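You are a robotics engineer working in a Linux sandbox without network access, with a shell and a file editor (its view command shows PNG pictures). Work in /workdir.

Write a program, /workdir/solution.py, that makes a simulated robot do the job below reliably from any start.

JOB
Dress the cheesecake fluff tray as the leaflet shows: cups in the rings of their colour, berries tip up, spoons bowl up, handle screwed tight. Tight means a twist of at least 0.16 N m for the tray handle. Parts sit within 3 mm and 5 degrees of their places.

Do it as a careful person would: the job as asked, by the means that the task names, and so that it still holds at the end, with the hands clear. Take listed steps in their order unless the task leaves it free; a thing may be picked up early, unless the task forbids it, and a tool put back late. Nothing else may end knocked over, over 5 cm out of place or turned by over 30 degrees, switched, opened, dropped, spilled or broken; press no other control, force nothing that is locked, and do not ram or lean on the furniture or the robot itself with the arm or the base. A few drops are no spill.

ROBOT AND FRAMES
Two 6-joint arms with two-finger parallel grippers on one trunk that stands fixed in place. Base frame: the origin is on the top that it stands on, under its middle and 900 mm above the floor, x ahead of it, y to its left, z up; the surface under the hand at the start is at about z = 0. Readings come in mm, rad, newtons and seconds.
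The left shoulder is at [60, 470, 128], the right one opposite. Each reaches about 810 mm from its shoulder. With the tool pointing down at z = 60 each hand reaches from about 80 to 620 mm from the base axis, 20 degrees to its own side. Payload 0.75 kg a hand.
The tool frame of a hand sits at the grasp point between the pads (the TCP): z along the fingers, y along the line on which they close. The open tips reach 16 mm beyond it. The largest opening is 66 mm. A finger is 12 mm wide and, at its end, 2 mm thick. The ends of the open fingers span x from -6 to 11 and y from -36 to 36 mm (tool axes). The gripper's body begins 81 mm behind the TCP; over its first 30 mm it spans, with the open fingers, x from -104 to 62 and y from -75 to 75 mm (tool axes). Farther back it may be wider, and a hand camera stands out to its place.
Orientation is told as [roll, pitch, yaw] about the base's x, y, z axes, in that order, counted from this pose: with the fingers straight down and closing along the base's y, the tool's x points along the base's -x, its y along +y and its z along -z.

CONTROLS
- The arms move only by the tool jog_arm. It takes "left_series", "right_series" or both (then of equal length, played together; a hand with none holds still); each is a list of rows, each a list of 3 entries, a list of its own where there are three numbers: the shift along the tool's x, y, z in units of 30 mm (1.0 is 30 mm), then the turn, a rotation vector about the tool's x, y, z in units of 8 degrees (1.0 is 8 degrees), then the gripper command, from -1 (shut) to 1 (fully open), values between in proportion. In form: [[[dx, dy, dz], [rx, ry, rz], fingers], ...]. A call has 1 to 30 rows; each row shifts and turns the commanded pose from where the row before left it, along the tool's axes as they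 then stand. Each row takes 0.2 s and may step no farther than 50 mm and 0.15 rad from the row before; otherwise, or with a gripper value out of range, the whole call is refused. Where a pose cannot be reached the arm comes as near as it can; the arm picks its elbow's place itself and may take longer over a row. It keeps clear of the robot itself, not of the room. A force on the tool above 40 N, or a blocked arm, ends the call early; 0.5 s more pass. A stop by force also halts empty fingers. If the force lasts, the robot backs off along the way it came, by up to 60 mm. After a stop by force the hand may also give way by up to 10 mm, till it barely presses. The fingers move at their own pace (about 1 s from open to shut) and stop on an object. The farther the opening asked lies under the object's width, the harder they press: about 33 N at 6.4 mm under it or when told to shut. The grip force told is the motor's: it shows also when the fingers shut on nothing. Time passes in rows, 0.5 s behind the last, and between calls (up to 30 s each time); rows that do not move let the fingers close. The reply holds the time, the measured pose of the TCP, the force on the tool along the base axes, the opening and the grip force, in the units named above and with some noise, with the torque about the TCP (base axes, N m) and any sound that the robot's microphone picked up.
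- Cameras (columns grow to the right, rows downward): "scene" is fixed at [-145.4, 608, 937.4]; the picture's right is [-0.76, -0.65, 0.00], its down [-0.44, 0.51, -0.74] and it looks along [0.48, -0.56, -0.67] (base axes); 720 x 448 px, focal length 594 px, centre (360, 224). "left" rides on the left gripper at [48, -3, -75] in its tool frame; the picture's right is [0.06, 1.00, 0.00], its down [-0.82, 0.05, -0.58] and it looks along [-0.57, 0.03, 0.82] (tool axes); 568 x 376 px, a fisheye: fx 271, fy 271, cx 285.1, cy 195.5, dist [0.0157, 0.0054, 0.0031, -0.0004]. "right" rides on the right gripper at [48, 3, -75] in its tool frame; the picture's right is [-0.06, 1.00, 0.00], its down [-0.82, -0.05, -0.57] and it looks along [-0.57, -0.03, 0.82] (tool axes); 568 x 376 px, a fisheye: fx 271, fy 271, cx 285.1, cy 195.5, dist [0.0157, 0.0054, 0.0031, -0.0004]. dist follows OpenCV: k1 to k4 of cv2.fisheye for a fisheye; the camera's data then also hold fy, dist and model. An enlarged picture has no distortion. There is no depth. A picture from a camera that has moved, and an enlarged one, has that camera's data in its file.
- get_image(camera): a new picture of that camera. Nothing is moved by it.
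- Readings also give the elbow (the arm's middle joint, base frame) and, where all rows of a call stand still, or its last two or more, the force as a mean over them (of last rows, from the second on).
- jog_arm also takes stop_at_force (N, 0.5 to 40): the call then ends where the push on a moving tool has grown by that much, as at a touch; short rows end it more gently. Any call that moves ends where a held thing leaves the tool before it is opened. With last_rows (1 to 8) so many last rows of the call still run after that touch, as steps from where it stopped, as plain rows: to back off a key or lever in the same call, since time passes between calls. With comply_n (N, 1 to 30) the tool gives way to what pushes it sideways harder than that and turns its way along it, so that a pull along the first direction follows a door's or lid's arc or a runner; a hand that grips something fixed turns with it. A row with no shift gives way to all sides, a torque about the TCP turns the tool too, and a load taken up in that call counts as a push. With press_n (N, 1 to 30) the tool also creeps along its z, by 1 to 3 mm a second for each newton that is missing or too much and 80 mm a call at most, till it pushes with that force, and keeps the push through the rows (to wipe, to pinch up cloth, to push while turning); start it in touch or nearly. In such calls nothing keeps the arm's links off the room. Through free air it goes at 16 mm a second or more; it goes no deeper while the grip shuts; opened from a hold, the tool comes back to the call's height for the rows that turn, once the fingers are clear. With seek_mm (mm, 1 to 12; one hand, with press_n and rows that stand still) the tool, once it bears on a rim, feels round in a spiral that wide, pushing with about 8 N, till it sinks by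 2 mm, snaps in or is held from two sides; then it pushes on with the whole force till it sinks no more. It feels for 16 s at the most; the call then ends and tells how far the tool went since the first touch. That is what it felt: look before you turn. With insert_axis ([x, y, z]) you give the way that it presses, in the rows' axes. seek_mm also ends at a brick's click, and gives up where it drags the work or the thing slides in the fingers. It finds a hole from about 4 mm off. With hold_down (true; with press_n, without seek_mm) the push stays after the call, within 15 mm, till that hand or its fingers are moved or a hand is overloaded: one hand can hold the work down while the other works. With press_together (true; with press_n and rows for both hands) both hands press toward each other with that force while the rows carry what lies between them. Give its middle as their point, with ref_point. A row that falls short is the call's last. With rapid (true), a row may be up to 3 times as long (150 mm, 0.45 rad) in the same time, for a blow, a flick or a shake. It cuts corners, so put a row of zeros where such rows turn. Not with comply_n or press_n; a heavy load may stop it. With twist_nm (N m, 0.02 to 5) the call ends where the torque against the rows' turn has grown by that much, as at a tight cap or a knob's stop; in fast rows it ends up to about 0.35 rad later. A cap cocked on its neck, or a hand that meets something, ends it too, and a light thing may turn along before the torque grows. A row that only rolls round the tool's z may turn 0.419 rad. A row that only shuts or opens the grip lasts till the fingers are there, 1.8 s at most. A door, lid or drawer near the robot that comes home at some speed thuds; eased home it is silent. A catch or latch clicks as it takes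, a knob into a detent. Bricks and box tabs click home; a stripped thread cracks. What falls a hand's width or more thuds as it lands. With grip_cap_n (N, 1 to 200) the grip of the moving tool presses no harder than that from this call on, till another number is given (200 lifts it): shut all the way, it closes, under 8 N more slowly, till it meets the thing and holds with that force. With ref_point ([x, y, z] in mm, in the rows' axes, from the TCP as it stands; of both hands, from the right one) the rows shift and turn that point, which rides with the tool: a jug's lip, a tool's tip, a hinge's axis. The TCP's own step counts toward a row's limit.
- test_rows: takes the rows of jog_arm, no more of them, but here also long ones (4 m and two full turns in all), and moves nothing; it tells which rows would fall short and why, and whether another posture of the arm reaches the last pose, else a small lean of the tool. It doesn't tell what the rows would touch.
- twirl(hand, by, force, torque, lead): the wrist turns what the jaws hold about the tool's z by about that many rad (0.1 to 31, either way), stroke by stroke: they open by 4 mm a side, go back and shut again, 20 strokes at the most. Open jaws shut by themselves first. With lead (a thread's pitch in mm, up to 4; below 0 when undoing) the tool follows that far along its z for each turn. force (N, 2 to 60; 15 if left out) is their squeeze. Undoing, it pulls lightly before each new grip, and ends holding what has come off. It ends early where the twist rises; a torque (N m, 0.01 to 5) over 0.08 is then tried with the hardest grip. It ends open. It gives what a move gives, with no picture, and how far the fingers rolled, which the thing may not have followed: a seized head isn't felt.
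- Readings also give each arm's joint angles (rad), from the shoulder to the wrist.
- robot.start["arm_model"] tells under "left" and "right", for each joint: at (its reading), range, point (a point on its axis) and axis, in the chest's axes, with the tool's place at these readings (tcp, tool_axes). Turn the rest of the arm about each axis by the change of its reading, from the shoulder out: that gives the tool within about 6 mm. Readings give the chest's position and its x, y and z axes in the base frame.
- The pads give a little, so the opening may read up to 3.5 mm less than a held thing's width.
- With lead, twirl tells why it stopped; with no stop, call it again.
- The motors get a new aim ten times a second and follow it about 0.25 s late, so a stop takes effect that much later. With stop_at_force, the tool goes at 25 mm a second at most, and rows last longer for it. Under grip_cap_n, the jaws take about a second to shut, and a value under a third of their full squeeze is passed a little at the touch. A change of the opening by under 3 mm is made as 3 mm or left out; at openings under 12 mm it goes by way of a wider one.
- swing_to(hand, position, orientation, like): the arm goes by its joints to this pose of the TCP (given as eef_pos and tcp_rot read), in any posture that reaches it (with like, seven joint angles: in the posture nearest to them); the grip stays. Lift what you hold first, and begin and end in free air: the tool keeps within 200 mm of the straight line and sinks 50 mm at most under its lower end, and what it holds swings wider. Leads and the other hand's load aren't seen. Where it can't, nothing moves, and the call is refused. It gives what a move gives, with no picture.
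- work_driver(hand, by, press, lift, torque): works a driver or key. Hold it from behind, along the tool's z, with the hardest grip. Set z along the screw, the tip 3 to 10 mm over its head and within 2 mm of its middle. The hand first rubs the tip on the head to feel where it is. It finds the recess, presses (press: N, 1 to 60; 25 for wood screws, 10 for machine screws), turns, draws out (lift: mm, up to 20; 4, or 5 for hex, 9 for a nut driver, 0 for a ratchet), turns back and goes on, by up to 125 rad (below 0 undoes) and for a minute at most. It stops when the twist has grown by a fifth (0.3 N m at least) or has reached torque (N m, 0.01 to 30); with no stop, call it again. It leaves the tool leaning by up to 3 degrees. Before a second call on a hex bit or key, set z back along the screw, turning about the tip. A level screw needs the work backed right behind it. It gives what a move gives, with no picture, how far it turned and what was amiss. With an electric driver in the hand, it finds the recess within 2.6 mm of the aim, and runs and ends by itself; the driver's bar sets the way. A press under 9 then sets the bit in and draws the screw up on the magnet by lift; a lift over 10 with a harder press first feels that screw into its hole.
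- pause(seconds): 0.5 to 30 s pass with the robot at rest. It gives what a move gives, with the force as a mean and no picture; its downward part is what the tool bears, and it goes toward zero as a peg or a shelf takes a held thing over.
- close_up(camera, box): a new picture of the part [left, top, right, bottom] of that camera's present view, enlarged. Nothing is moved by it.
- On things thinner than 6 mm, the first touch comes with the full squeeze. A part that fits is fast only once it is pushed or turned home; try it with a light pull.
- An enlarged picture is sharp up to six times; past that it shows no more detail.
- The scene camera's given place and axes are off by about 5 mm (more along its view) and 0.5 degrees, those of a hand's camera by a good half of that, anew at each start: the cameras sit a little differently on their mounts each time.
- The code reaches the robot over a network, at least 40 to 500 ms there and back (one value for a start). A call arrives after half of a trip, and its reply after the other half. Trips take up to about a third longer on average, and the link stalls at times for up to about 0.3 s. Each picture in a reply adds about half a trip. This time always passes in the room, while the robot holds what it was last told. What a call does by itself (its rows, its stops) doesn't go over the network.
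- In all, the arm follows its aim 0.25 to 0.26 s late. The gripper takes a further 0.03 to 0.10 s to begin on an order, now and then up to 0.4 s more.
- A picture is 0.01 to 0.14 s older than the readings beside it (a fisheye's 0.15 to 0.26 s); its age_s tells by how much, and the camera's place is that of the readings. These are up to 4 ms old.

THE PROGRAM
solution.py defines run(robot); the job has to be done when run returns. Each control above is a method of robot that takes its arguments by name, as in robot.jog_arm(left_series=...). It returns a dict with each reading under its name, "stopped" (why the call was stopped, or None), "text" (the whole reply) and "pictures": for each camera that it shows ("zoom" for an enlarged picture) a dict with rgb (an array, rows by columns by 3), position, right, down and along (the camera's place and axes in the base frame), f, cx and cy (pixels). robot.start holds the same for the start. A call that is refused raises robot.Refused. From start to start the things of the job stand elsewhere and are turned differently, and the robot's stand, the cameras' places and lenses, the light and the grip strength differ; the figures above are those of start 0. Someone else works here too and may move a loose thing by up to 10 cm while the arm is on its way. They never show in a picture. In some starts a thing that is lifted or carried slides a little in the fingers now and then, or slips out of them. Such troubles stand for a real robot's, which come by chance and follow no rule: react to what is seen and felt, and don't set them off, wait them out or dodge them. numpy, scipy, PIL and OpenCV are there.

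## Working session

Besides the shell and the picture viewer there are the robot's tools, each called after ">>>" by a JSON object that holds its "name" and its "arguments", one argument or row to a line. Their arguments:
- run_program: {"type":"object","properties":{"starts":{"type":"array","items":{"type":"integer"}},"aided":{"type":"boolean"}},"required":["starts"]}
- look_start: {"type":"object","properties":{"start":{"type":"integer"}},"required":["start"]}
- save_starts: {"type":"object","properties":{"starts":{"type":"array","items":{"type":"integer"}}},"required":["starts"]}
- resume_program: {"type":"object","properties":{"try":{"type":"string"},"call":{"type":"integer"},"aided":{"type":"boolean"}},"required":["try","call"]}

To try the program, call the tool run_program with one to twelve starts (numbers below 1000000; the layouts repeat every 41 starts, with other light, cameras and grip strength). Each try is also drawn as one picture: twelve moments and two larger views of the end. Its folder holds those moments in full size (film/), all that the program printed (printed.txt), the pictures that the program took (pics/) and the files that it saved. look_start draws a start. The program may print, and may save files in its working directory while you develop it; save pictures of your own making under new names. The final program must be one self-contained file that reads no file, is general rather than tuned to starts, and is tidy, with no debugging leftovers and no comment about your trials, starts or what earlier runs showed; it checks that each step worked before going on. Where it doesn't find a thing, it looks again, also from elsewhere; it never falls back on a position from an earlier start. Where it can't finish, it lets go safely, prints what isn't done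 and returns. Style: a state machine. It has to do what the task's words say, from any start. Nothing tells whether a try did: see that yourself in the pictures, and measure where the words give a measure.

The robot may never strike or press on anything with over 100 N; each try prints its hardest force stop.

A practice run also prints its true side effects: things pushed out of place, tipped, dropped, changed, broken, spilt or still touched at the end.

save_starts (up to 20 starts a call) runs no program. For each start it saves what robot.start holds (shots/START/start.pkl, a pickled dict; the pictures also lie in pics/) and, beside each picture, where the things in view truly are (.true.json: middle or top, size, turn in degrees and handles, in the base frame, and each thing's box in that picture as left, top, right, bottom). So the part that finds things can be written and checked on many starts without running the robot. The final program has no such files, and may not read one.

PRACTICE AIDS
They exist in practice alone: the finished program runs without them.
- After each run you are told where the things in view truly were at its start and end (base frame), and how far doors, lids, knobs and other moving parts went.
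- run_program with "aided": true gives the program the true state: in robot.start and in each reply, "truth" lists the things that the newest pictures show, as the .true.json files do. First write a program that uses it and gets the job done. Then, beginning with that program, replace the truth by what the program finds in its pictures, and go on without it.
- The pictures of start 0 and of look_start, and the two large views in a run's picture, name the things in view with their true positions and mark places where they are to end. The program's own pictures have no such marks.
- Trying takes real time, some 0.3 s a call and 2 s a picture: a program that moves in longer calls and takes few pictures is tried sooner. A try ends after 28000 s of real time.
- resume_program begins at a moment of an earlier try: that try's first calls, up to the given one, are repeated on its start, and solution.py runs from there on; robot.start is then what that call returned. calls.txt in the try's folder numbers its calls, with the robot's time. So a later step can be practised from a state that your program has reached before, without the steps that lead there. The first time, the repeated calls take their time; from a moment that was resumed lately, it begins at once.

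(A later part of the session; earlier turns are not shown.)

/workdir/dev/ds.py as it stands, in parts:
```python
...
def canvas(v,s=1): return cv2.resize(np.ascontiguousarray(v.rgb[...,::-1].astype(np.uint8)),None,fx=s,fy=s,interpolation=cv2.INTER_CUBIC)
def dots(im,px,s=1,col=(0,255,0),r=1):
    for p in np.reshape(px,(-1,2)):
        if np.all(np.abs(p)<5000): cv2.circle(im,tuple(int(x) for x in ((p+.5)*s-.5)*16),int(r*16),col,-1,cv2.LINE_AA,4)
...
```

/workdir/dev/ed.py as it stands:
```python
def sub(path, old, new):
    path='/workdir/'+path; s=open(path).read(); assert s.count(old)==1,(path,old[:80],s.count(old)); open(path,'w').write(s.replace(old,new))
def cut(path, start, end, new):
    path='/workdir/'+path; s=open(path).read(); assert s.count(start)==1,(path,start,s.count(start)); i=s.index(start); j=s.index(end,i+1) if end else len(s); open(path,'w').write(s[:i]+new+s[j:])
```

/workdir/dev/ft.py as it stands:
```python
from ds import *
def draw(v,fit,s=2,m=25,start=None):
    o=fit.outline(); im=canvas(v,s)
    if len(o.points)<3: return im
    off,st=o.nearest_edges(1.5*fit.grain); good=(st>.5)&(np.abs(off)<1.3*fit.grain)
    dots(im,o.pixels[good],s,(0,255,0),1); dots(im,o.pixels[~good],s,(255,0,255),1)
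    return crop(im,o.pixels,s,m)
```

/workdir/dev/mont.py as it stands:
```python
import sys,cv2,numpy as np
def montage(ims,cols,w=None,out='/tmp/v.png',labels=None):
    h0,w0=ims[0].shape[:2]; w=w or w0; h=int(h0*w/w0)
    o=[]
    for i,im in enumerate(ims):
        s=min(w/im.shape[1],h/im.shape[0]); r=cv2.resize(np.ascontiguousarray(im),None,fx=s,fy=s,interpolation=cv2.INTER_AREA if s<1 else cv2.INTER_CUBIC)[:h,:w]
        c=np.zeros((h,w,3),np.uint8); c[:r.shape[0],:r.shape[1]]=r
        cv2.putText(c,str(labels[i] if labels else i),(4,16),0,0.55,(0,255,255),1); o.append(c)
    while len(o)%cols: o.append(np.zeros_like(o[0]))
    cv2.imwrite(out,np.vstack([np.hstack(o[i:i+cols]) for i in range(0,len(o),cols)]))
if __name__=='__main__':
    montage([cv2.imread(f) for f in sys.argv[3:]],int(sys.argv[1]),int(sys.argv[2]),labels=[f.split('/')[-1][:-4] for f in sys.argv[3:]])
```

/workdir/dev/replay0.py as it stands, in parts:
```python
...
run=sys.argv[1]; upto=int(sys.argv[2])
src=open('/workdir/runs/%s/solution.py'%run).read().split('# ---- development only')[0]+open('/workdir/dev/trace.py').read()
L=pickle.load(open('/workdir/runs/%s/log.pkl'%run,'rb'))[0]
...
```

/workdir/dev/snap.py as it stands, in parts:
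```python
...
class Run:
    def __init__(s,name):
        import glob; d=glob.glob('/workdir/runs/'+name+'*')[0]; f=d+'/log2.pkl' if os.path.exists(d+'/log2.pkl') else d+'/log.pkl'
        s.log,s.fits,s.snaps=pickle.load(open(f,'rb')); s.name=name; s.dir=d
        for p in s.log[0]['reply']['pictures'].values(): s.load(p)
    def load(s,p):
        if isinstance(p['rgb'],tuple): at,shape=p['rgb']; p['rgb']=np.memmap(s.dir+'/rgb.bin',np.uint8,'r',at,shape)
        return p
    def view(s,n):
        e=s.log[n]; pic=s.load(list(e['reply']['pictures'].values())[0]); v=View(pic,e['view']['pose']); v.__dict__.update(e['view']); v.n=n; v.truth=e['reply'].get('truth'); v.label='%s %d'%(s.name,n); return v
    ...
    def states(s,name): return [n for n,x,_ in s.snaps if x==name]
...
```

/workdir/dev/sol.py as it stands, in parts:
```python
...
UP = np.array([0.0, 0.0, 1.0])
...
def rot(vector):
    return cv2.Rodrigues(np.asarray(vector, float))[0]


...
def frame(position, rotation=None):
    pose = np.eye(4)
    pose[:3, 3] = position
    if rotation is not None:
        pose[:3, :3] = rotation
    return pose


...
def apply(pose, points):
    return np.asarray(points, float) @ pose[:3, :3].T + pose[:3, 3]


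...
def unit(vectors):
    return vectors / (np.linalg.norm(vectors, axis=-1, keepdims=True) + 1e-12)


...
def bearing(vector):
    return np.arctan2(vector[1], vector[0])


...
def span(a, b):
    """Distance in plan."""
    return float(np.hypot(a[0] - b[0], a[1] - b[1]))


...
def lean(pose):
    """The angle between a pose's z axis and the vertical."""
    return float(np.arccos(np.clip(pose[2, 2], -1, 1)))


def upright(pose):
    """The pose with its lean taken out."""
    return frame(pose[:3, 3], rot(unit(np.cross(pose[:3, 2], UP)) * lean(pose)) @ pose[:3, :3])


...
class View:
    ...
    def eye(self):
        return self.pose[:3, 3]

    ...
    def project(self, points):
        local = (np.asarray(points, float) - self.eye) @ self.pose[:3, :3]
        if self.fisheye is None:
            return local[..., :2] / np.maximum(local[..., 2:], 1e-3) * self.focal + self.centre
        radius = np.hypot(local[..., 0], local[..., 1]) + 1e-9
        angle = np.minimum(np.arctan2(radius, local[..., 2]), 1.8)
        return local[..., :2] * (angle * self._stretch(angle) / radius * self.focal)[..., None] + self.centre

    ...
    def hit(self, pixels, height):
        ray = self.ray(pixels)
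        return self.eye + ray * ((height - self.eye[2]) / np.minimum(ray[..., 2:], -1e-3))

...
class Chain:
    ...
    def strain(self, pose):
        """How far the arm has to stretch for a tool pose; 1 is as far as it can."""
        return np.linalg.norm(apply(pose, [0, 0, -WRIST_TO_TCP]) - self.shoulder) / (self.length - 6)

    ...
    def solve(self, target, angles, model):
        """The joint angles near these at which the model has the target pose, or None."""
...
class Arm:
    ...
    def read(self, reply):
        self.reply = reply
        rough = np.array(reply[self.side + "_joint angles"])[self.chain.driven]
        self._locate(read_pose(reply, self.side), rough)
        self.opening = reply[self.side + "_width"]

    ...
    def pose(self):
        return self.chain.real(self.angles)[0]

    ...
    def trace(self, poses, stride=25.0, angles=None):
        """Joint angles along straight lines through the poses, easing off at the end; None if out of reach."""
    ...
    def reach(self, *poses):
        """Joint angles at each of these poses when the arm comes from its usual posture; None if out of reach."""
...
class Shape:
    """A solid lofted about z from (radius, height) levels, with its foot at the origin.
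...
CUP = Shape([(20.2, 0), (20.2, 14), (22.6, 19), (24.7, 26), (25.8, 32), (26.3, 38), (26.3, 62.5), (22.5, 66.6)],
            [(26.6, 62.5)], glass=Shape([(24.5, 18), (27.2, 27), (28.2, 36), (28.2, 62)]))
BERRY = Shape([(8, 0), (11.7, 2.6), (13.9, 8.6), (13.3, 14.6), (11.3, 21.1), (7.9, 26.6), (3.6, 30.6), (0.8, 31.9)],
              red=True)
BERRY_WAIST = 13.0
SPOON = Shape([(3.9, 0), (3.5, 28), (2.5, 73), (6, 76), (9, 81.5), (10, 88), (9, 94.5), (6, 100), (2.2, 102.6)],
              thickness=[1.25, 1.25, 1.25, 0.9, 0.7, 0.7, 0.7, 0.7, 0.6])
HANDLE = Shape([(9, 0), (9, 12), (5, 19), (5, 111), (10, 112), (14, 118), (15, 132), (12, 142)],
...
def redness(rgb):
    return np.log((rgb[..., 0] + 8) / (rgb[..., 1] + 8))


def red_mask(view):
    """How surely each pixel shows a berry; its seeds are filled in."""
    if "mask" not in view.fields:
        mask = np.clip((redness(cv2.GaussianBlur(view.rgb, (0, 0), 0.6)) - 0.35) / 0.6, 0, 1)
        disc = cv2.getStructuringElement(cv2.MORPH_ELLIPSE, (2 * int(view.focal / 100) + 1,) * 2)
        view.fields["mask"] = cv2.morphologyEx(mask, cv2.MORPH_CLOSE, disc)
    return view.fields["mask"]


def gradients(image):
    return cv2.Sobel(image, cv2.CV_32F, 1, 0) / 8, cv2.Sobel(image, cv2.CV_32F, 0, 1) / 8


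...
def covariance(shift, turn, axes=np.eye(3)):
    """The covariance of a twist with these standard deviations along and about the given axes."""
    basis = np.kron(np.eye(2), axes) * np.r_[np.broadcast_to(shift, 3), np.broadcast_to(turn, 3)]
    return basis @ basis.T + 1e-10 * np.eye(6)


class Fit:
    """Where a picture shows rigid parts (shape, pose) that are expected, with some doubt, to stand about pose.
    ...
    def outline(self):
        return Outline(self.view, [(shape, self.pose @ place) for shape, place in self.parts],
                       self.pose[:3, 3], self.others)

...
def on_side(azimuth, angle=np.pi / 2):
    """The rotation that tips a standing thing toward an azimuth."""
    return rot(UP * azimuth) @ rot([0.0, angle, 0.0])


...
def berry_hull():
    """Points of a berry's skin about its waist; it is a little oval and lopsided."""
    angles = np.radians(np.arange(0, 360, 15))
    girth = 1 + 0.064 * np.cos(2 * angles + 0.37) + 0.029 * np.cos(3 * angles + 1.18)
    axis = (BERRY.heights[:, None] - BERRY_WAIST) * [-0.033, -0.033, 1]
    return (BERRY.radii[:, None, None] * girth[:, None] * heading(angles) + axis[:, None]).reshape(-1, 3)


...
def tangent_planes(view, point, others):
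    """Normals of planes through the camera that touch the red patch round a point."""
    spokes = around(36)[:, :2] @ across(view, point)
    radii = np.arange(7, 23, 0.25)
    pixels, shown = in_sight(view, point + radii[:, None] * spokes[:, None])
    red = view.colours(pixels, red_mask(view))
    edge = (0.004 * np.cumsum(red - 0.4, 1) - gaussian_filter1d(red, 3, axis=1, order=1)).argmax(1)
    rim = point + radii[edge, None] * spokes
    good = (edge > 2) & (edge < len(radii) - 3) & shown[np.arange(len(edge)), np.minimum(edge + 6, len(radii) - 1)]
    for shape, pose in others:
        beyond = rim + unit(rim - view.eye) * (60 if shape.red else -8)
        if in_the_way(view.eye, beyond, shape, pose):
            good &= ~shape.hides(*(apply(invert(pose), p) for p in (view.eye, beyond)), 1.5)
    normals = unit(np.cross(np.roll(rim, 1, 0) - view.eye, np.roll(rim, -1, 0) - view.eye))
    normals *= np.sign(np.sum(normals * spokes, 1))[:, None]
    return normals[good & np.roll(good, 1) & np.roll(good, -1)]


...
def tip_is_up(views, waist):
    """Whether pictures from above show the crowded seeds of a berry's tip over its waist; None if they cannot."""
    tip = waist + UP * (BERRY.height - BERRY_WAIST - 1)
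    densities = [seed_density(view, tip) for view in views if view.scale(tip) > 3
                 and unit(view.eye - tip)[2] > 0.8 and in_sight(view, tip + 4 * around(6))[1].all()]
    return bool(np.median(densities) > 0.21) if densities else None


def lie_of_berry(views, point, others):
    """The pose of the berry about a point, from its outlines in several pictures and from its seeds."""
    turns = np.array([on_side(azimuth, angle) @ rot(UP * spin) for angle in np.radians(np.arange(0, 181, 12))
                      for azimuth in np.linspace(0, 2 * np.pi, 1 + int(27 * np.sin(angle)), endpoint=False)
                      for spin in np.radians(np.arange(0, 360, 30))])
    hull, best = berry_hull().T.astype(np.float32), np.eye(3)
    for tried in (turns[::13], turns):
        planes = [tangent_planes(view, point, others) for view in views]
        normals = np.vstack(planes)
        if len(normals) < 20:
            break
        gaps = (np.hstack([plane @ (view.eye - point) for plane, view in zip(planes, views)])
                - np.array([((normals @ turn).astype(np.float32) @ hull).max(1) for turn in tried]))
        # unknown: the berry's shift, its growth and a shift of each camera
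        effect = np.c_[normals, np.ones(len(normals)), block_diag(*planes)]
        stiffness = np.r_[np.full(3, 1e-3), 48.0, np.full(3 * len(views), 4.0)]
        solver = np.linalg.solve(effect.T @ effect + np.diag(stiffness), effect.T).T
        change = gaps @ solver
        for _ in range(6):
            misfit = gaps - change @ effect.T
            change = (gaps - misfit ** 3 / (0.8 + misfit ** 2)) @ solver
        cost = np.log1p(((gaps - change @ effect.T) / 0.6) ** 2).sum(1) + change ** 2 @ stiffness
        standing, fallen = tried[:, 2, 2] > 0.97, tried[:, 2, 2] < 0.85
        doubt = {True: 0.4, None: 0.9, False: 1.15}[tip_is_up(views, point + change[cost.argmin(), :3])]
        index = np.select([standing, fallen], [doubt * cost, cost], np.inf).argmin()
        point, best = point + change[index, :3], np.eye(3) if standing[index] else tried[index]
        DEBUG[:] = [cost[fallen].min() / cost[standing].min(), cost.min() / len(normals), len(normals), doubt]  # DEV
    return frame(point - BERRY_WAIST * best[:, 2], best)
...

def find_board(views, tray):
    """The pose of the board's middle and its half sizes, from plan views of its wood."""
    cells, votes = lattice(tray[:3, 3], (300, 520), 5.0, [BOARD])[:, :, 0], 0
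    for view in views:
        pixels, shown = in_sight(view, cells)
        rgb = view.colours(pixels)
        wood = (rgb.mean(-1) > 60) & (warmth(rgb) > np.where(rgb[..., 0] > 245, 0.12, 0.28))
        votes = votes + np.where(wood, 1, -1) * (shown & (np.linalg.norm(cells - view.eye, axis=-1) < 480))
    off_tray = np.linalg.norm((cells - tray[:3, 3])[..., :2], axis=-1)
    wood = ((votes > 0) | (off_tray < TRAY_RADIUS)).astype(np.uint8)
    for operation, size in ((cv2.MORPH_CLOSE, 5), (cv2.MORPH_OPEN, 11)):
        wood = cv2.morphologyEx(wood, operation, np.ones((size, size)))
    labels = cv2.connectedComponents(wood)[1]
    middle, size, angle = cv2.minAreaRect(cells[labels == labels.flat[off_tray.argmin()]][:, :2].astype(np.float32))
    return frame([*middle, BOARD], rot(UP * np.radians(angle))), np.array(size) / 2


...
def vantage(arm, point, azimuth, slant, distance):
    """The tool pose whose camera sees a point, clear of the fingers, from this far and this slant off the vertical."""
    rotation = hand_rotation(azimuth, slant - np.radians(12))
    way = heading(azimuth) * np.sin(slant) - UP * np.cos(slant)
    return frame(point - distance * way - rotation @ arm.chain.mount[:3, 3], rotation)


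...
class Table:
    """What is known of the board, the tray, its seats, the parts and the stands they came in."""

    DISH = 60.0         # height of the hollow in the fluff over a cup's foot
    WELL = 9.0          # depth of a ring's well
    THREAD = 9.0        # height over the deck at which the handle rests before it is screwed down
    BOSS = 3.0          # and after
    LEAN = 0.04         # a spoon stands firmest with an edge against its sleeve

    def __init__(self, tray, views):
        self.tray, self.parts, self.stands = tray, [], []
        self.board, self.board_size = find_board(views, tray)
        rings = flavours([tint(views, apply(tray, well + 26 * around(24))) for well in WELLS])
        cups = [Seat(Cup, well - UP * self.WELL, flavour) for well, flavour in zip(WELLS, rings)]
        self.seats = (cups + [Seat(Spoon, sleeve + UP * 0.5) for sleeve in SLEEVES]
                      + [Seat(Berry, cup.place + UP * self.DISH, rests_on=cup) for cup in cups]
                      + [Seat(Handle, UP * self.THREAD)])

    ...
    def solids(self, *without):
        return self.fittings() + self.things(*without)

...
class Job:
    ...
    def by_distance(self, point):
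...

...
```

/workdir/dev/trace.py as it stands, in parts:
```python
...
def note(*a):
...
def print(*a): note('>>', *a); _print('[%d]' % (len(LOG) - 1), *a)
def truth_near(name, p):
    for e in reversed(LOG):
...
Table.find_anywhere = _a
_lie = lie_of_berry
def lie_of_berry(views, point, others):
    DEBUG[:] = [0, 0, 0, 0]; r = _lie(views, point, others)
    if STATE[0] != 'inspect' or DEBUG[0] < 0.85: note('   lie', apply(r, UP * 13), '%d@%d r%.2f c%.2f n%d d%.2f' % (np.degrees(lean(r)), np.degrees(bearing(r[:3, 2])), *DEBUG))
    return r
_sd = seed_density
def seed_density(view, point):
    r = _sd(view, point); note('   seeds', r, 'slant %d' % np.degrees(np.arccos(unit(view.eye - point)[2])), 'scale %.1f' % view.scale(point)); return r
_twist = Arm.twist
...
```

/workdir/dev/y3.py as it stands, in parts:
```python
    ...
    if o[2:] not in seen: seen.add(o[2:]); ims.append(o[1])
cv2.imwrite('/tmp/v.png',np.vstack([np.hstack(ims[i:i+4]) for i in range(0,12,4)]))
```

```bash
cd /workdir && cat dev/bds.py | head -40; cat dev/seeds2.py | head -30; ls -la data; cat dev/p.sh dev/py.sh dev/build.sh; head -30 src/10_geometry.py
```

```text
# dataset of berry close-ups: (run, n, state, cropped view, believed/true middle, tilt, yaw)
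from snap import *
import glob
out=[]
for d in sorted(glob.glob('runs/02[2-9]*')):
    if not os.path.exists(d+'/log.pkl'): continue
    r=Run(d[5:])
    if r.dir!='/workdir/'+d: r.dir='/workdir/'+d; r.log,r.fits,r.snaps=pickle.load(open(d+'/log.pkl','rb'))
    for n,e in enumerate(r.log):
        if e['name']!='close_up' or 'view' not in e or e['view']['state'] not in('search','check','approach'): continue
        v=r.view(n); T=[t for t in v.truth or [] if t['name'].endswith('berry')]
        if not T: continue
        t=min(T,key=lambda t:np.linalg.norm(v.project(np.array(t['centre']))-v.size/2)); c=np.array(t['centre'])
        if np.linalg.norm(v.project(c)-v.size/2)>0.22*v.size[0] or v.scale(c)<3: continue
        v.rgb=np.uint8(v.rgb); v.truth=None
        out.append(dict(run=d[5:],n=n,state=e['view']['state'],view=v,c=c,tilt=t['tilt'],yaw=t['yaw']))
    del r
keep=[o for i,o in enumerate(out) if o['state']=='search' or o['tilt']>8 or i%3==0]
pickle.dump(keep,open('/tmp/bds.pkl','wb'))
import collections; print(collections.Counter((o['state'],o['tilt']>25) for o in keep)); print(sorted(o['tilt'] for o in keep if o['tilt']>3))
from snap import *
def seed_density(view, tip):
    sight = unit(tip - view.eye)
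    side = unit(np.cross(sight, view.pose[:3, 0]))
    flat = lattice([0, 0], 10.0, 0.15, [0.0])[:, :, 0, :2]
    pixels, shown = in_sight(view, tip + flat @ np.array([side, np.cross(sight, side)]))
    r, g, b = cv2.split(cv2.GaussianBlur(view.colours(pixels), (0, 0), B0))
    yellow = (g - b) / (cv2.GaussianBlur(r, (0, 0), 8) + 10)
    low, high = (operation(yellow, np.ones((W, W))) for operation in (cv2.erode, cv2.dilate))
    if MODE: seeds = (yellow == cv2.dilate(yellow, np.ones((5, 5)))) & (yellow > low + SH * (high - low)); seeds=seeds/.15**2
    else: seeds = (yellow > low+SH*(high-low))
    return cv2.GaussianBlur(np.float32(seeds*(high-low>.08)*shown), (0, 0), BL/.15)[np.linalg.norm(flat, axis=-1) < RR].max()
D=pickle.load(open('/tmp/bds.pkl','rb'))
for o in D:
    v=o['view']; v.rgb=v.rgb.astype(np.float32); c=o['c']; m=red_mask(v)>.5
    for _ in range(4):
        px=v.project(c); Y,X=np.mgrid[:m.shape[0],:m.shape[1]]; k=m&(np.hypot(X-px[0],Y-px[1])<17*v.scale(c))
        if k.sum()>50: c=v.eye+v.ray(np.array([X[k].mean(),Y[k].mean()]))*np.linalg.norm(c-v.eye)
    o['m']=c; d=v.eye-c; o['slant']=np.degrees(np.arccos(d[2]/np.linalg.norm(d)))
np.set_printoptions(precision=2); D=[o for o in D if o['slant']<33]
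for MODE,B0,W,SH,BL,RR in ((0,1,31,.5,1.5,2.5),(0,1,31,.6,1.5,2.5),(0,1,31,.6,1.2,3),(0,1,31,.4,1.5,3),(1,1.5,31,.5,2,2.5),(1,2,31,.5,2,2.5),(1,2,31,.4,2.5,2.5),(0,1,31,.5,1.5,3.5)):
    R=np.array([(o['tilt'],o['slant'],seed_density(o['view'],o['m']+UP*17)) for o in D]); out=''
    for lo,hi in((0,20),(20,33)):
        k=(R[:,1]>=lo)&(R[:,1]<hi); u=R[k&(R[:,0]<8),2]; d=R[k&(R[:,0]>60),2]; m=R[k&(R[:,0]>25)&(R[:,0]<60),2]
        out+=' | up %s fallen %s mid %s'%(np.percentile(u,[0,10,50]),np.percentile(d,[50,90,100]),np.percentile(m,[50,100]) if len(m) else '')
    print(MODE,B0,SH,BL,RR,out)
total 808760
drwxr-xr-x  2 agent agent      4096 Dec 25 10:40 .
drwxr-xr-x 14 agent agent      4096 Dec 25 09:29 ..
-rw-r--r--  1 agent agent 111679052 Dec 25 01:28 019_start2.pkl
-rw-r--r--  1 agent agent 116534698 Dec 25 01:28 019_start4.pkl
-rw-r--r--  1 agent agent 116534749 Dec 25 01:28 019_start8.pkl
-rw-r--r--  1 agent agent 116534744 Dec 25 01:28 019_start9.pkl
-rw-r--r--  1 agent agent  15136413 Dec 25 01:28 020_start1.pkl
-rw-r--r--  1 agent agent  16751618 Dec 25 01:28 020_start10.pkl
-rw-r--r--  1 agent agent  14492423 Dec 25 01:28 020_start11.pkl
-rw-r--r--  1 agent agent  16751612 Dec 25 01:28 020_start3.pkl
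-rw-r--r--  1 agent agent  16751612 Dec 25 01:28 020_start4.pkl
-rw-r--r--  1 agent agent  15136397 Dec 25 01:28 020_start5.pkl
-rw-r--r--  1 agent agent  16107631 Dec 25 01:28 020_start6.pkl
-rw-r--r--  1 agent agent  13848442 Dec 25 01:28 020_start7.pkl
-rw-r--r--  1 agent agent 240886706 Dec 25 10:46 bcup.pkl
-rw-r--r--  1 agent agent       576 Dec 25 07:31 berryC.npy
-rw-r--r--  1 agent agent    967342 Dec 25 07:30 bshape.pkl
#!/bin/bash
cd /workdir; OMP_NUM_THREADS=1 OPENBLAS_NUM_THREADS=1 PYTHONPATH=/workdir/dev:$PYTHONPATH exec python3 "$@"
#!/bin/bash
# py.sh script : run with dev on the path, library rebuilt
cd /workdir; cat src/[0-9]*.py > dev/sol.py; PYTHONPATH=/workdir/dev:$PYTHONPATH exec python3 "$@"
#!/bin/bash
# build.sh [extra files]  -> solution.py ; also dev/sol.py (library without extras)
cd /workdir; cat src/[0-9]*.py > dev/sol.py; cat src/[0-9]*.py "$@" > solution.py; python3 -m py_compile solution.py && rm -rf __pycache__
from contextlib import suppress
from copy import copy
from itertools import combinations, islice, product

import cv2
import numpy as np
from scipy.linalg import block_diag
from scipy.ndimage import gaussian_filter, gaussian_filter1d, maximum_filter, minimum_filter
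from scipy.optimize import linear_sum_assignment
from scipy.spatial.distance import cdist
from scipy.spatial.transform import Rotation

UP = np.array([0.0, 0.0, 1.0])
HAND_DOWN = np.diag([-1.0, 1.0, -1.0])


class Trouble(Exception):
    """A step did not work and cannot be put right where it stands."""


class TrayMoved(Trouble):
    """The tray is not seen where it is believed to be."""


# ---------------------------------------------------------------- geometry

def rot(vector):
    return cv2.Rodrigues(np.asarray(vector, float))[0]
```

```bash
cd /workdir && cp -r src src_026b && python3 - <<'E'
import sys; sys.path.insert(0,'dev')
from ed import *
cut('src/45_shapes.py','def red_mask(view):','def gradients(image):','''def disc(radius):
    return cv2.getStructuringElement(cv2.MORPH_ELLIPSE, (2 * radius + 1,) * 2)


def red_mask(view):
    """How surely each pixel shows a berry. An enlarged picture also shows its pitted skin where shade dulls the red."""
    if "mask" not in view.fields:
        red = redness(cv2.GaussianBlur(view.rgb, (0, 0), 0.6))
        mask, seeds = np.clip((red - 0.35) / 0.6, 0, 1), disc(2)
        if view.fisheye is None:
            pits = gaussian_filter(np.hypot(*gradients(gaussian_filter(red, 1.0))), 1.5)
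            near = cv2.dilate(np.float32(gaussian_filter(red, 2.0) > 0.9), disc(20))
            mask, seeds = np.clip(np.maximum((red - 1.2) / 0.4, near * (pits / 0.035 - 0.5)), 0, 1), disc(5)
        view.fields["mask"] = cv2.morphologyEx(mask, cv2.MORPH_CLOSE, seeds)
    return view.fields["mask"]


''')
E
cat > dev/oldmask.py <<'E'
from snap import *
import sol
new_mask=sol.red_mask
def old_mask(view):
    if "mask" not in view.fields:
        mask = np.clip((redness(cv2.GaussianBlur(view.rgb, (0, 0), 0.6)) - 0.35) / 0.6, 0, 1)
        view.fields["mask"] = cv2.morphologyEx(mask, cv2.MORPH_CLOSE, disc(int(view.focal / 100)))
    return view.fields["mask"]
E
cat > dev/y5.py <<'E'
from oldmask import *
import glob
ims=[]; rows=[]
for d in sorted(glob.glob('/workdir/runs/026*')):
    R=Run(os.path.basename(d)); k=0
    for st in ('approach','carry','check'):
      for n0 in R.states(st):
        job=R.job(n0,st)
        if job.part.name!='berry': continue
        nxt=min([n for n,_,_ in R.snaps if n>n0]+[len(R.log)-1]); nx=[(n,s) for n,s,_ in R.snaps if n==nxt][0]
        ns=[n for n in range(n0+1,nxt+1) if R.log[n]['name']=='close_up' and 'view' in R.log[n]]
        if not ns: continue
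        j2=R.job(nx[0],nx[1],0); p=j2.part
        if p.name!='berry' or p.tipped or (st=='carry' and j2.held is None): continue
        v=R.view(ns[-1]); pose=v.hand@j2.held if st=='carry' else p.pose; res=[]
        for m in (old_mask,new_mask):
            sol.red_mask=m; v.fields={}
            f=Fit(v,[(BERRY,pose)],pose,covariance([2.5,2.5,1.3],.005),j2.table.solids(p)); res.append(f)
        rows.append([('approach','carry','check').index(st),res[0].score,res[1].score,*(res[1].pose-res[0].pose)[:3,3]])
        im=canvas(v,.5); m=cv2.resize(sol.red_mask(v),im.shape[1::-1]); cs=cv2.findContours(np.uint8(m>0.5),cv2.RETR_LIST,cv2.CHAIN_APPROX_NONE)[0]; cv2.drawContours(im,cs,-1,(255,255,0),1)
        dots(im,res[0].outline().pixels,.5,(0,255,0),1); dots(im,res[1].outline().pixels,.5,(0,255,255),1); cv2.putText(im,'%s %.2f %.2f'%(v.label[9:],res[0].score,res[1].score),(5,15),0,.5,(0,255,255),2)
        ims.append((np.linalg.norm(rows[-1][3:]),rows[-1][0],cv2.resize(im,(284,284))))
rows=np.array(rows); np.set_printoptions(precision=2)
for k in range(3):
    r=rows[rows[:,0]==k]; print(k,len(r),'old',np.percentile(r[:,1],[0,10,50]),'new',np.percentile(r[:,2],[0,10,50]),'shift',r[:,3:].mean(0),r[:,3:].std(0))
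ims.sort(key=lambda x:-x[0])
cv2.imwrite('/tmp/v.png',np.vstack([np.hstack([i[2] for i in ims if i[1]==k][:6]) for k in range(3)]))
E
bash dev/py.sh dev/y5.py
```

```text
0 79 old [0.   0.84 0.91] new [0.   0.86 0.91] shift [-0.04 -0.13  0.23] [0.36 0.4  0.09]
1 68 old [0.81 0.84 0.9 ] new [0.79 0.84 0.91] shift [-0.04 -0.08  0.34] [0.15 0.17 0.11]
2 45 old [0. 0. 0.] new [0. 0. 0.] shift [0. 0. 0.] [0. 0. 0.]
```

View /tmp/v.png

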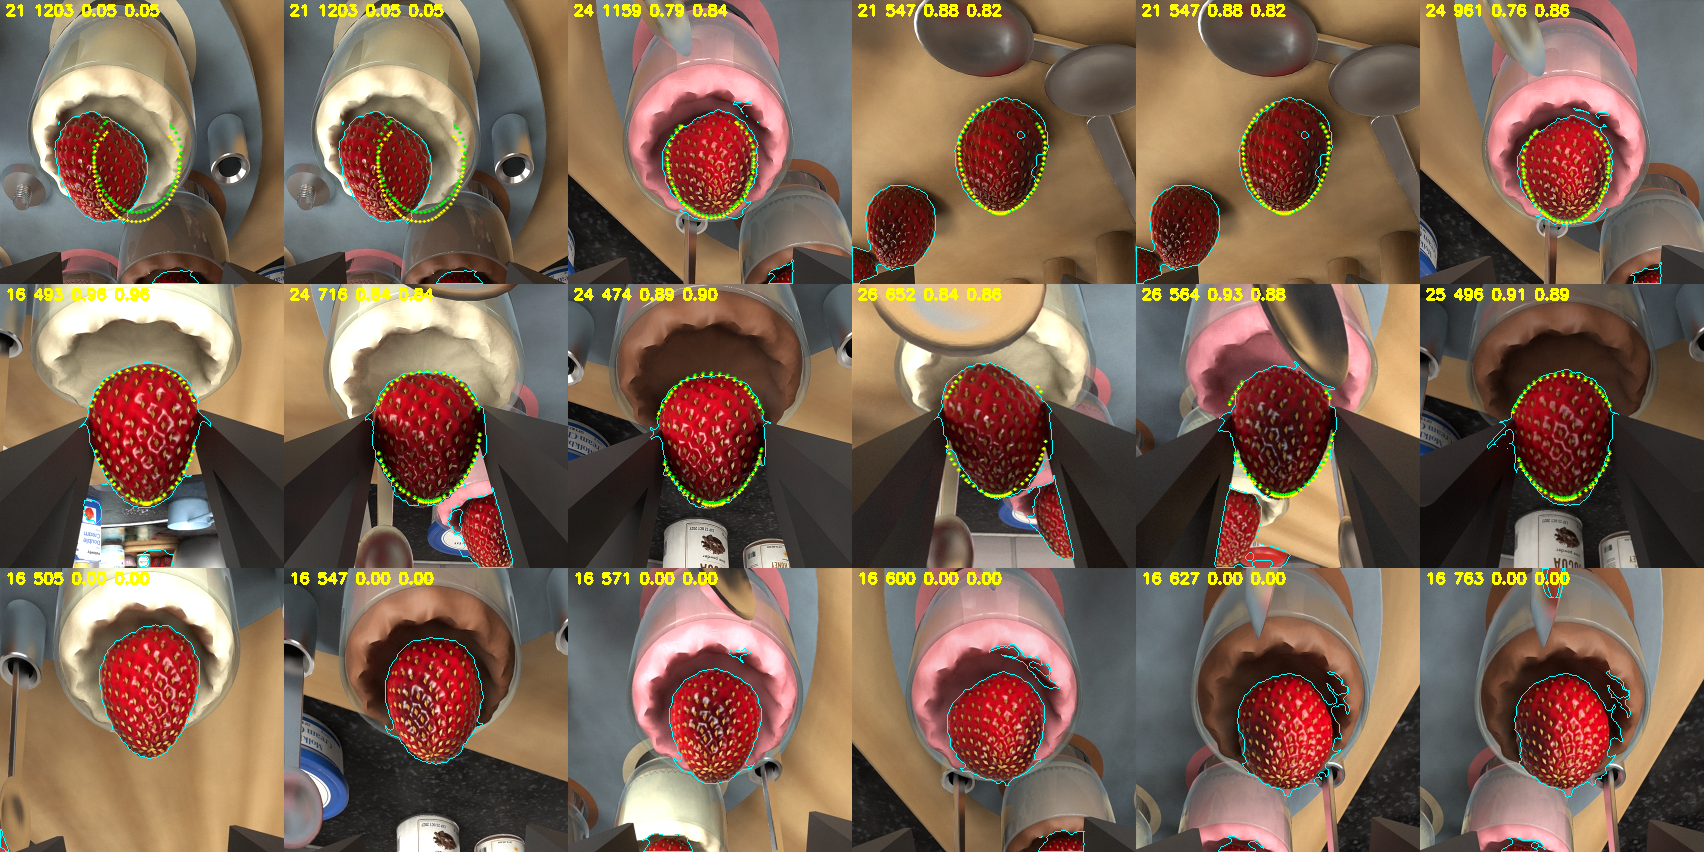

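```bash
cd /workdir && cat > dev/y6.py <<'E'
from oldmask import *
import glob
rows=[]
for d in sorted(glob.glob('/workdir/runs/02[3-6]*')):
    if not os.path.exists(d+'/log.pkl'): continue
    try: R=Run(os.path.basename(d)+'/')
    except Exception as e: print(d,'skip'); continue
    for n0 in R.states('search'):
        try: job=R.job(n0,'search')
        except Exception: continue
        if job.part.name!='berry': continue
        nxt=min([n for n,_,_ in R.snaps if n>n0]+[len(R.log)-1])
        ns=[n for n in range(n0+1,nxt+1) if R.log[n]['name']=='close_up' and 'view' in R.log[n]]
        if len(ns)<2: continue
        j2=R.job(nxt,None,0); found=[p for p,q in zip(j2.table.parts,job.table.parts) if q.lost and not p.lost and p.name=='berry']
        if not found: continue
        p=found[0]; views=[v for v in map(R.view,ns) if np.linalg.norm(v.project(p.middle)-v.size/2)<0.25*v.size[0]]
        T=[t for v in views for t in v.truth or [] if t['name'].endswith('berry') and np.linalg.norm(t['centre']-p.middle)<12]
        res=[]
        for m in (old_mask,new_mask):
            sol.red_mask=m
            for v in views: v.fields={}
            q=lie_of_berry(views,apply(p.pose,UP*13)+[1,-1,1],job.table.solids()); res.append((q,*sol.DEBUG))
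        t=T[0] if T else None
        if t is None and all(lean(r[0])<.01 and r[1]>1.2 for r in res): continue
        print(R.name[:-1],n0,len(views),'true',t and t['tilt'],' | '.join('%3d@%4d r%.2f c%.2f %s'%(np.degrees(lean(r[0])),np.degrees(bearing(r[0][:3,2])),r[1],r[2],'%.1f'%span(apply(r[0],UP*16),np.array(t['centre'])) if t else '') for r in res))
E
bash dev/py.sh dev/y6.py 2>&1 | tail -70
```

```text
/workdir/runs/023_start10 skip
/workdir/runs/023_start2 skip
/workdir/runs/023_start5 skip
/workdir/runs/023_start6 skip
/workdir/runs/023_start7 skip
/workdir/runs/023_start8 skip
/workdir/runs/024_start10 skip
/workdir/runs/024_start12 skip
/workdir/runs/024_start2 skip
/workdir/runs/024_start3 skip
/workdir/runs/024_start4 skip
/workdir/runs/024_start5 skip
/workdir/runs/024_start6 skip
/workdir/runs/024_start7 skip
/workdir/runs/025_start13 skip
/workdir/runs/025_start14 skip
/workdir/runs/025_start15 skip
/workdir/runs/025_start16 skip
/workdir/runs/025_start17 skip
/workdir/runs/025_start20 skip
/workdir/runs/025_start21 skip
/workdir/runs/025_start7 skip
/workdir/runs/026_start13 skip
/workdir/runs/026_start16 skip
/workdir/runs/026_start20 skip
/workdir/runs/026_start21 skip
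/workdir/runs/026_start22 skip
/workdir/runs/026_start23 skip
/workdir/runs/026_start24 skip
/workdir/runs/026_start25 skip
/workdir/runs/026_start26 skip
/workdir/runs/026_start27 skip
```

```bash
cd /workdir && sed -i "s#d=glob.glob('/workdir/runs/'+name+'\*')\[0\]#d=sorted(glob.glob('/workdir/runs/'+name+'*'))[0]#" dev/snap.py && sed -i "s#Run(os.path.basename(d)+'/')#Run(os.path.basename(d))#; s#R.name\[:-1\]#R.name#; s#print(d,'skip'); ##" dev/y6.py && bash dev/py.sh dev/y6.py 2>&1 | tail -70
```

```text
023_start10 580 6 true 77  72@  96 r0.43 c0.45 2.9 |  72@  96 r0.30 c0.30 2.8
023_start10 624 3 true 44  36@ 135 r0.43 c0.25 2.6 |  48@ 120 r0.27 c0.17 2.5
023_start10 722 3 true 0   0@   0 r3.15 c0.16 2.5 |   0@   0 r4.06 c0.10 2.7
023_start5 485 3 true 0   0@   0 r2.63 c0.17 3.2 |   0@   0 r2.13 c0.20 3.4
023_start5 532 3 true 0   0@   0 r1.69 c0.23 2.2 |   0@   0 r1.58 c0.27 2.1
023_start6 849 6 true None   0@   0 r1.17 c0.68  |   0@   0 r1.49 c0.50 
023_start6 888 6 true None 132@  68 r0.59 c0.43  | 108@  69 r0.41 c0.32 
023_start6 942 6 true None  96@ -53 r0.56 c0.63  |  96@ -53 r0.42 c0.35 
023_start6 999 3 true 101  96@ -53 r0.26 c0.25 3.5 |  96@ -53 r0.45 c0.45 3.4
023_start6 1040 6 true 43  48@ -85 r0.50 c0.35 3.1 |  48@ -85 r0.45 c0.40 2.6
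023_start6 1084 3 true 101 108@-124 r0.41 c0.30 4.3 |  96@-120 r0.38 c0.31 4.0
023_start7 479 6 true None  96@  66 r0.39 c0.26  |  96@  66 r0.43 c0.36 
023_start7 563 3 true 98  96@ 173 r0.39 c0.27 5.9 | 108@ 166 r0.31 c0.25 6.1
023_start7 692 3 true 0   0@   0 r1.27 c0.41 6.7 |   0@   0 r1.28 c0.49 6.6
023_start7 748 3 true 0   0@   0 r1.82 c0.18 6.4 |   0@   0 r1.56 c0.22 6.2
023_start8 416 3 true 121 119@-135 r0.68 c0.65 5.3 | 108@-138 r0.57 c0.58 5.4
023_start8 513 3 true 0   0@   0 r2.35 c0.21 6.6 |   0@   0 r2.22 c0.21 6.4
023_start8 541 3 true 0   0@   0 r2.16 c0.20 5.7 |   0@   0 r1.64 c0.28 5.6
023_start8 570 3 true 0   0@   0 r3.14 c0.17 6.4 |   0@   0 r2.85 c0.16 6.3
024_start7 580 3 true None   0@   0 r1.33 c0.42  |   0@   0 r1.19 c0.46 
025_start14 518 1 true 96 144@ -45 r0.46 c0.16 12.2 |  96@-106 r0.45 c0.15 9.8
025_start14 612 2 true 116 108@-138 r0.26 c0.18 1.6 | 108@-138 r0.42 c0.46 2.3
025_start14 637 3 true 116 108@-166 r0.76 c0.65 1.4 | 108@-166 r0.68 c0.61 1.2
025_start15 556 6 true None 119@-135 r0.60 c0.76  | 119@-135 r0.42 c0.55 
025_start17 622 3 true None  96@  13 r0.43 c0.34  |  96@  13 r0.38 c0.32 
025_start17 703 3 true None  96@  39 r0.43 c0.44  |  96@  39 r0.39 c0.40 
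025_start20 761 6 true None  36@ -67 r0.58 c0.52  |  36@ -67 r0.43 c0.36 
025_start20 944 3 true None  36@-135 r0.40 c0.26  |  36@-135 r0.43 c0.31 
025_start20 1123 3 true None  96@ -13 r0.37 c0.28  |  96@ -13 r0.27 c0.26 
025_start21 474 3 true 28  36@-135 r0.45 c0.17 0.8 |  36@-135 r0.85 c0.31 1.2
025_start21 589 3 true 0   0@   0 r2.60 c0.15 0.7 |   0@   0 r1.76 c0.20 0.8
025_start7 525 5 true None  96@  66 r0.35 c0.54  |  96@  66 r0.26 c0.34 
025_start7 595 3 true None  96@ -13 r0.24 c0.20  |  96@ -13 r0.38 c0.51 
026_start13 504 3 true None  36@-157 r0.31 c0.21  |  48@-154 r0.32 c0.25 
026_start16 693 6 true 0   0@   0 r2.87 c0.17 2.6 |   0@   0 r2.00 c0.32 2.7
026_start16 721 6 true 0 108@-138 r0.78 c1.03 4.3 |   0@   0 r2.09 c0.32 0.9
026_start16 795 3 true 0   0@   0 r1.95 c0.20 1.8 |   0@   0 r1.56 c0.23 1.6
026_start16 873 6 true 0   0@   0 r0.97 c1.09 0.6 |   0@   0 r1.76 c0.37 1.3
026_start21 565 3 true 0   0@   0 r2.34 c0.18 2.5 |   0@   0 r1.82 c0.24 2.7
026_start21 1091 6 true 0   0@   0 r1.22 c0.71 1.3 |   0@   0 r2.06 c0.38 1.7
026_start22 652 6 true 0   0@   0 r2.51 c0.24 2.5 |   0@   0 r2.13 c0.32 2.5
026_start23 502 3 true None 119@ 165 r0.18 c0.17  | 108@ 166 r0.40 c0.48 
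026_start23 576 3 true None 119@-150 r0.19 c0.17  | 108@-152 r0.53 c0.61 
026_start23 970 6 true 0   0@   0 r0.79 c1.29 3.4 |   0@   0 r1.83 c0.39 2.0
026_start23 1062 6 true None   0@   0 r1.03 c1.19  |   0@   0 r1.49 c0.60 
026_start24 578 3 true None  96@ 160 r0.37 c0.28  | 108@ 166 r0.46 c0.46 
026_start24 603 3 true 120 119@  44 r0.16 c0.14 0.9 | 119@  44 r0.25 c0.27 1.1
026_start24 661 3 true 120 119@ 135 r0.18 c0.19 1.1 | 119@ 135 r0.22 c0.28 1.4
026_start24 689 3 true 0   0@   0 r2.22 c0.21 1.4 |   0@   0 r1.53 c0.35 1.2
026_start24 744 3 true None 108@  41 r0.30 c0.23  | 108@  41 r0.61 c0.52 
026_start24 846 6 true 0   0@   0 r2.64 c0.27 2.0 |   0@   0 r2.00 c0.32 1.9
026_start24 874 6 true 0   0@   0 r1.15 c0.96 2.6 |   0@   0 r2.67 c0.24 2.4
026_start24 1038 6 true 0   0@   0 r4.55 c0.14 1.7 |   0@   0 r3.45 c0.17 1.6
026_start24 1066 6 true 0   0@   0 r1.03 c1.01 2.3 |   0@   0 r2.66 c0.24 2.1
026_start24 1232 6 true 0   0@   0 r1.16 c0.90 1.9 |   0@   0 r2.82 c0.22 1.8
026_start25 653 6 true 0   0@   0 r3.56 c0.17 5.7 |   0@   0 r2.24 c0.31 5.7
026_start25 683 6 true None   0@   0 r1.06 c1.11  |   0@   0 r2.00 c0.39 
026_start27 1089 6 true 0   0@   0 r3.10 c0.20 3.8 |   0@   0 r2.28 c0.31 3.8
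```

```bash
cd /workdir && python3 - <<'E'
import sys; sys.path.insert(0,'dev')
from ed import *
sub('src/47_scan.py','''    rim = point + radii[edge, None] * spokes
''','''    rim = point + (radii[edge, None] - 0.3) * spokes
''')
cut('src/47_scan.py','def lie_of_berry(views, point, others):','def find_board(views, tray):','''def match_hull(views, point, others, turns):
    """For each of these turns of a berry about a point: how badly it suits the pictures' outlines, and its waist."""
    planes, hull = [tangent_planes(view, point, others) for view in views], berry_hull().T.astype(np.float32)
    normals = np.vstack([np.empty((0, 3))] + planes)
    if len(normals) < 20:
        return np.zeros(len(turns)), np.tile(point, (len(turns), 1))
    gaps = (np.hstack([plane @ (view.eye - point) for plane, view in zip(planes, views)])
            - np.array([((normals @ turn).astype(np.float32) @ hull).max(1) for turn in turns]))
    # unknown: the berry's shift, its growth and a shift of each camera
    effect = np.c_[normals, np.ones(len(normals)), block_diag(*planes)]
    stiffness = np.r_[np.full(3, 1e-3), 48.0, np.full(3 * len(views), 4.0)]
    solver = np.linalg.solve(effect.T @ effect + np.diag(stiffness), effect.T).T
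    change = gaps @ solver
    for _ in range(6):
        misfit = gaps - change @ effect.T
        change = (gaps - misfit ** 3 / (0.8 + misfit ** 2)) @ solver
    return np.log1p(((gaps - change @ effect.T) / 0.6) ** 2).sum(1) + change ** 2 @ stiffness, point + change[:, :3]


def lie_of_berry(views, point, others):
    """The pose of the berry about a point, from its outlines in several pictures and from its seeds."""
    turns = np.array([on_side(azimuth, angle) @ rot(UP * spin) for angle in np.radians(np.arange(0, 181, 12))
                      for azimuth in np.linspace(0, 2 * np.pi, 1 + int(27 * np.sin(angle)), endpoint=False)
                      for spin in np.radians(np.arange(0, 360, 30))])
    for tried in (turns[::13], turns):
        cost, waists = match_hull(views, point, others, tried)
        standing, fallen = tried[:, 2, 2] > 0.97, tried[:, 2, 2] < 0.85
        doubt = {True: 0.4, None: 0.9, False: 1.15}[tip_is_up(views, waists[cost.argmin()])]
        index = np.select([standing, fallen], [doubt * cost, cost], np.inf).argmin()
        point, best = waists[index], np.eye(3) if standing[index] else tried[index]
    return frame(point - BERRY_WAIST * best[:, 2], best)


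def off_middle(view, berry, cup, others):
    """How far a berry is off its cup's middle in an enlarged picture from above, and whether its tip is up.

    berry and cup are their poses as believed; what the picture does not tell is given as None.
    """
    rim, doubt = frame(apply(cup, UP * CUP_RIM)), covariance([3, 3, 0.05], 0.001)
    waist = np.r_[berry[:2, 3], cup[2, 3] + DISH + BERRY_WAIST]
    fits = (Fit(view, [(CUP, upright(cup))], rim, doubt, others + [(BERRY, berry)]),
            Fit(view, [(BERRY, frame(waist - UP * BERRY_WAIST))], frame(waist), doubt, others))
    waist, turns = fits[1].pose[:3, 3], np.array([rot(UP * spin) for spin in np.radians(np.arange(0, 360, 5))])
    for _ in range(2):
        cost, waists = match_hull([view], waist, others, turns)
        waist = view.hit(view.project(waists[cost.argmin()]), waist[2])
    offset = (waist + turns[cost.argmin()] @ BERRY_MIDDLE - fits[0].pose[:3, 3]) * [1, 1, 0]
    return offset if fits[0].score > 0.25 and fits[1].score > 0.5 else None, tip_is_up([view], waist)


''')
sub('src/45_shapes.py','''BERRY = Shape(''','''CUP_RIM, DISH = 62.0, 60.0      # heights over a cup's foot of its rim and of the hollow in its fluff
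BERRY = Shape(''')
sub('src/45_shapes.py','''BERRY_WAIST = 13.0
''','''BERRY_WAIST = 13.0
BERRY_MIDDLE = np.array([0.8, 0.5, 0.0])    # from the middle of its waist
''')
s=open('src/60_parts.py').read()
s=s.replace("    DISH = 60.0         # height of the hollow in the fluff over a cup's foot\n","").replace("self.DISH","DISH")
open('src/60_parts.py','w').write(s)
cut('dev/trace.py','_lie = lie_of_berry','_sd = seed_density','''_lie = lie_of_berry
def lie_of_berry(views, point, others):
    r = _lie(views, point, others); note('   lie', apply(r, UP * 13), '%d@%d' % (np.degrees(lean(r)), np.degrees(bearing(r[:3, 2])))); return r
_om = off_middle
def off_middle(view, berry, cup, others):
    r = _om(view, berry, cup, others); b, c = truth_near('berry', apply(berry, UP * 16)), truth_near('cup', apply(cup, UP * 33))
    note('   off', cup[:2, 3].round(), r[0] if r[0] is None else r[0][:2], r[1], 'true', b and c and (np.subtract(b['centre'], c['centre'])[:2], b['tilt'])); return r
''')
E
grep -n "DISH" src/* | cut -c1-170
cat > dev/bcup4.py <<'E'
from snap import *
import sol
D=pickle.load(open('/workdir/data/bcup.pkl','rb')); rows=[]; sc=[]
_i=Fit.__init__
def fi(s,*a): _i(s,*a); sc.append(s.score)
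Fit.__init__=fi
for d in D:
    v=copy(d['view']); v.fields={}; v.rgb=np.float32(v.rgb); slant=np.degrees(np.arccos(unit(v.eye-apply(d['berry'],UP*13))[2]))
    if slant>36: continue
    o,up=off_middle(v,d['berry'],frame([*d['cup'][:2,3],73.0]),[])
    if o is None or not up: print(d['label'],int(slant),o,up,sc[-2:]); continue
    if d['tb']: rows.append([slant,*(o-(np.array(d['tb']['centre'])-d['tc']['centre']))[:2],bearing(d['berry'][:3,3]-v.eye)])
r=np.array(rows); np.set_printoptions(precision=2); print(np.percentile(sc[::2],[0,5,50]),np.percentile(sc[1::2],[0,5,50]))
for lo,hi in ((0,16),(16,25),(25,40)):
    q=r[(r[:,0]>=lo)&(r[:,0]<hi)]; c,s=np.cos(q[:,3]),np.sin(q[:,3]); al,ac=q[:,1]*c+q[:,2]*s,-q[:,1]*s+q[:,2]*c
    print(lo,hi,len(q),'along %.2f±%.2f across %.2f±%.2f max %.1f'%(al.mean(),al.std(),ac.mean(),ac.std(),np.hypot(al,ac).max()))
E
bash dev/py.sh dev/bcup4.py
cat > dev/y7.py <<'E'
from snap import *
for name in ('026_start16','026_start22'):
    R=Run(name); n=R.states('view_berries')[-1]; job=R.job(n,'view_berries')
    for seat in job.table.seats[12:18]:
        p=seat.part.middle; arm=job.by_distance(p)[0]; out=''
        for turn in (0,45,70,90,110,130,-70,-110):
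            az=bearing(p-arm.chain.shoulder)+arm.sign*np.radians(turn)
            g=vantage(arm,p,az,np.radians(4),180); out+=' %d:%.2f%s'%(turn,arm.chain.strain(g),'+' if arm.reach(g) else '-')
        print(name,p[:2].round(),arm.side,out)
E
bash dev/p.sh dev/y7.py
```

```text
src/45_shapes.py:69:CUP_RIM, DISH = 62.0, 60.0      # heights over a cup's foot of its rim and of the hollow in its fluff
src/47_scan.py:178:    waist = np.r_[berry[:2, 3], cup[2, 3] + DISH + BERRY_WAIST]
src/60_parts.py:212:                      + [Seat(Berry, cup.place + UP * DISH, rests_on=cup) for cup in cups]
src/60_parts.py:287:        return not sunken and not any(other.holds(apply(invert(place), core + UP * (CUP.height - DISH))).any()
src/60_parts.py:293:        gaps = np.array([0.0, BOARD, DECK, DECK - self.WELL + DISH]) - shape.corners(pose)[:, 2].min()
026_start13 1065 34 [1. 1. 0.] None [0.5875863951336586, 0.9092862293707741]
026_start16 691 34 [-1.1  0.3  0. ] None [0.5934696643917148, 0.795514947904975]
026_start16 693 34 [-1.2  1.   0. ] None [0.5959049895218963, 0.9195994268751799]
026_start16 873 34 [-1.4 -0.9  0. ] None [0.6318646799356236, 0.8676904418353301]
026_start21 1091 35 [0.5 0.3 0. ] None [0.6222652864776612, 0.9592463707439579]
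026_start22 650 34 [-1.9 -1.   0. ] None [0.6133288736043356, 0.8425848417149895]
026_start22 652 33 [-1.5  3.8  0. ] None [0.5737395533414841, 0.8191370487651173]
026_start22 876 34 [-3.3  0.7  0. ] None [0.6068627775350731, 0.8791935220997723]
026_start22 939 34 [ 1.3 -0.4  0. ] None [0.6285927848502033, 0.9272441364712098]
026_start22 941 34 [-2. -1.  0.] None [0.652340319258647, 0.8982624423004751]
026_start23 940 34 [-0.2  1.1  0. ] None [0.5823825527250536, 0.9081610008976877]
026_start23 942 34 [-0.5  1.5  0. ] None [0.59382880069415, 0.9160908691538554]
026_start23 1027 34 [ 0.2 -0.9  0. ] None [0.5711230236942314, 0.8733967922372334]
026_start23 1029 33 [0.5 0.2 0. ] None [0.608762728882071, 0.9161629757178222]
026_start24 844 35 [-3.7 -0.2  0. ] None [0.6405041674870338, 0.9121814417755711]
026_start24 846 35 [-0.5 -2.4  0. ] None [0.62423951732893, 0.9260913121712196]
026_start24 1036 35 [-1.5  0.3  0. ] None [0.6373045708217198, 0.9006521359304713]
026_start24 1038 35 [-0.7 -1.   0. ] None [0.6277297967284285, 0.9420512712622705]
026_start24 1122 33 [ 0.9 -0.3  0. ] None [0.6138773922151674, 0.9191046746811745]
026_start24 1232 34 [0.3 0.4 0. ] None [0.653591365865984, 0.9389214713116666]
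026_start25 651 34 [-0.3 -0.4  0. ] None [0.6087191319397057, 0.830377193065939]
026_start25 653 33 [-2.7  0.7  0. ] None [0.5564608455154496, 0.8689407357452517]
026_start26 1212 35 [-1.2  0.9  0. ] None [0.6095273163635857, 0.866658130817372]
026_start27 1086 34 [-1.4  0.5  0. ] None [0.6280628890980313, 0.837343973823589]
026_start27 1144 35 [ 0.3 -0.6  0. ] None [0.6178519980054071, 0.9034429391109137]
[0.5  0.53 0.63] [0.73 0.76 0.89]
0 16 55 along 0.08±0.41 across -0.15±0.36 max 1.0
16 25 11 along -0.01±0.59 across 0.11±0.41 max 1.6
25 40 39 along 0.45±0.89 across -0.27±0.52 max 2.4
026_start16 [394.  81.] left  0:1.08- 45:1.06- 70:1.03- 90:1.01- 110:0.98+ 130:0.96+ -70:1.04- -110:0.99-
026_start16 [325. 121.] left  0:0.97+ 45:0.95+ 70:0.93+ 90:0.90+ 110:0.88+ 130:0.86+ -70:0.93- -110:0.89-
026_start16 [256.  82.] left  0:0.97+ 45:0.95+ 70:0.92+ 90:0.90+ 110:0.88+ 130:0.86+ -70:0.93- -110:0.88-
026_start16 [258.   2.] left  0:1.08- 45:1.05- 70:1.03- 90:1.00- 110:0.98+ 130:0.95+ -70:1.03- -110:0.98-
026_start16 [326. -38.] right  0:1.08- 45:1.05- 70:1.03- 90:1.00- 110:0.98+ 130:0.95+ -70:1.03- -110:0.98+
026_start16 [393.   0.] left  0:1.17- 45:1.15- 70:1.12- 90:1.10- 110:1.07- 130:1.05- -70:1.13- -110:1.08-
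026_start22 [393.  29.] left  0:1.14- 45:1.12- 70:1.09- 90:1.06- 110:1.04- 130:1.02- -70:1.10- -110:1.05-
026_start22 [321.  69.] left  0:1.03- 45:1.01- 70:0.98+ 90:0.96+ 110:0.93+ 130:0.91+ -70:0.99- -110:0.94-
026_start22 [254.  28.] left  0:1.04- 45:1.02- 70:0.99- 90:0.97+ 110:0.94+ 130:0.92+ -70:1.00- -110:0.95-
026_start22 [254. -51.] right  0:1.01- 45:0.99+ 70:0.96+ 90:0.94+ 110:0.91+ 130:0.89+ -70:0.97+ -110:0.92+
026_start22 [323. -91.] right  0:1.01- 45:0.99+ 70:0.96+ 90:0.94+ 110:0.91+ 130:0.89+ -70:0.97+ -110:0.92+
026_start22 [391. -50.] right  0:1.12- 45:1.09- 70:1.07- 90:1.04- 110:1.02- 130:0.99- -70:1.07- -110:1.02-
```

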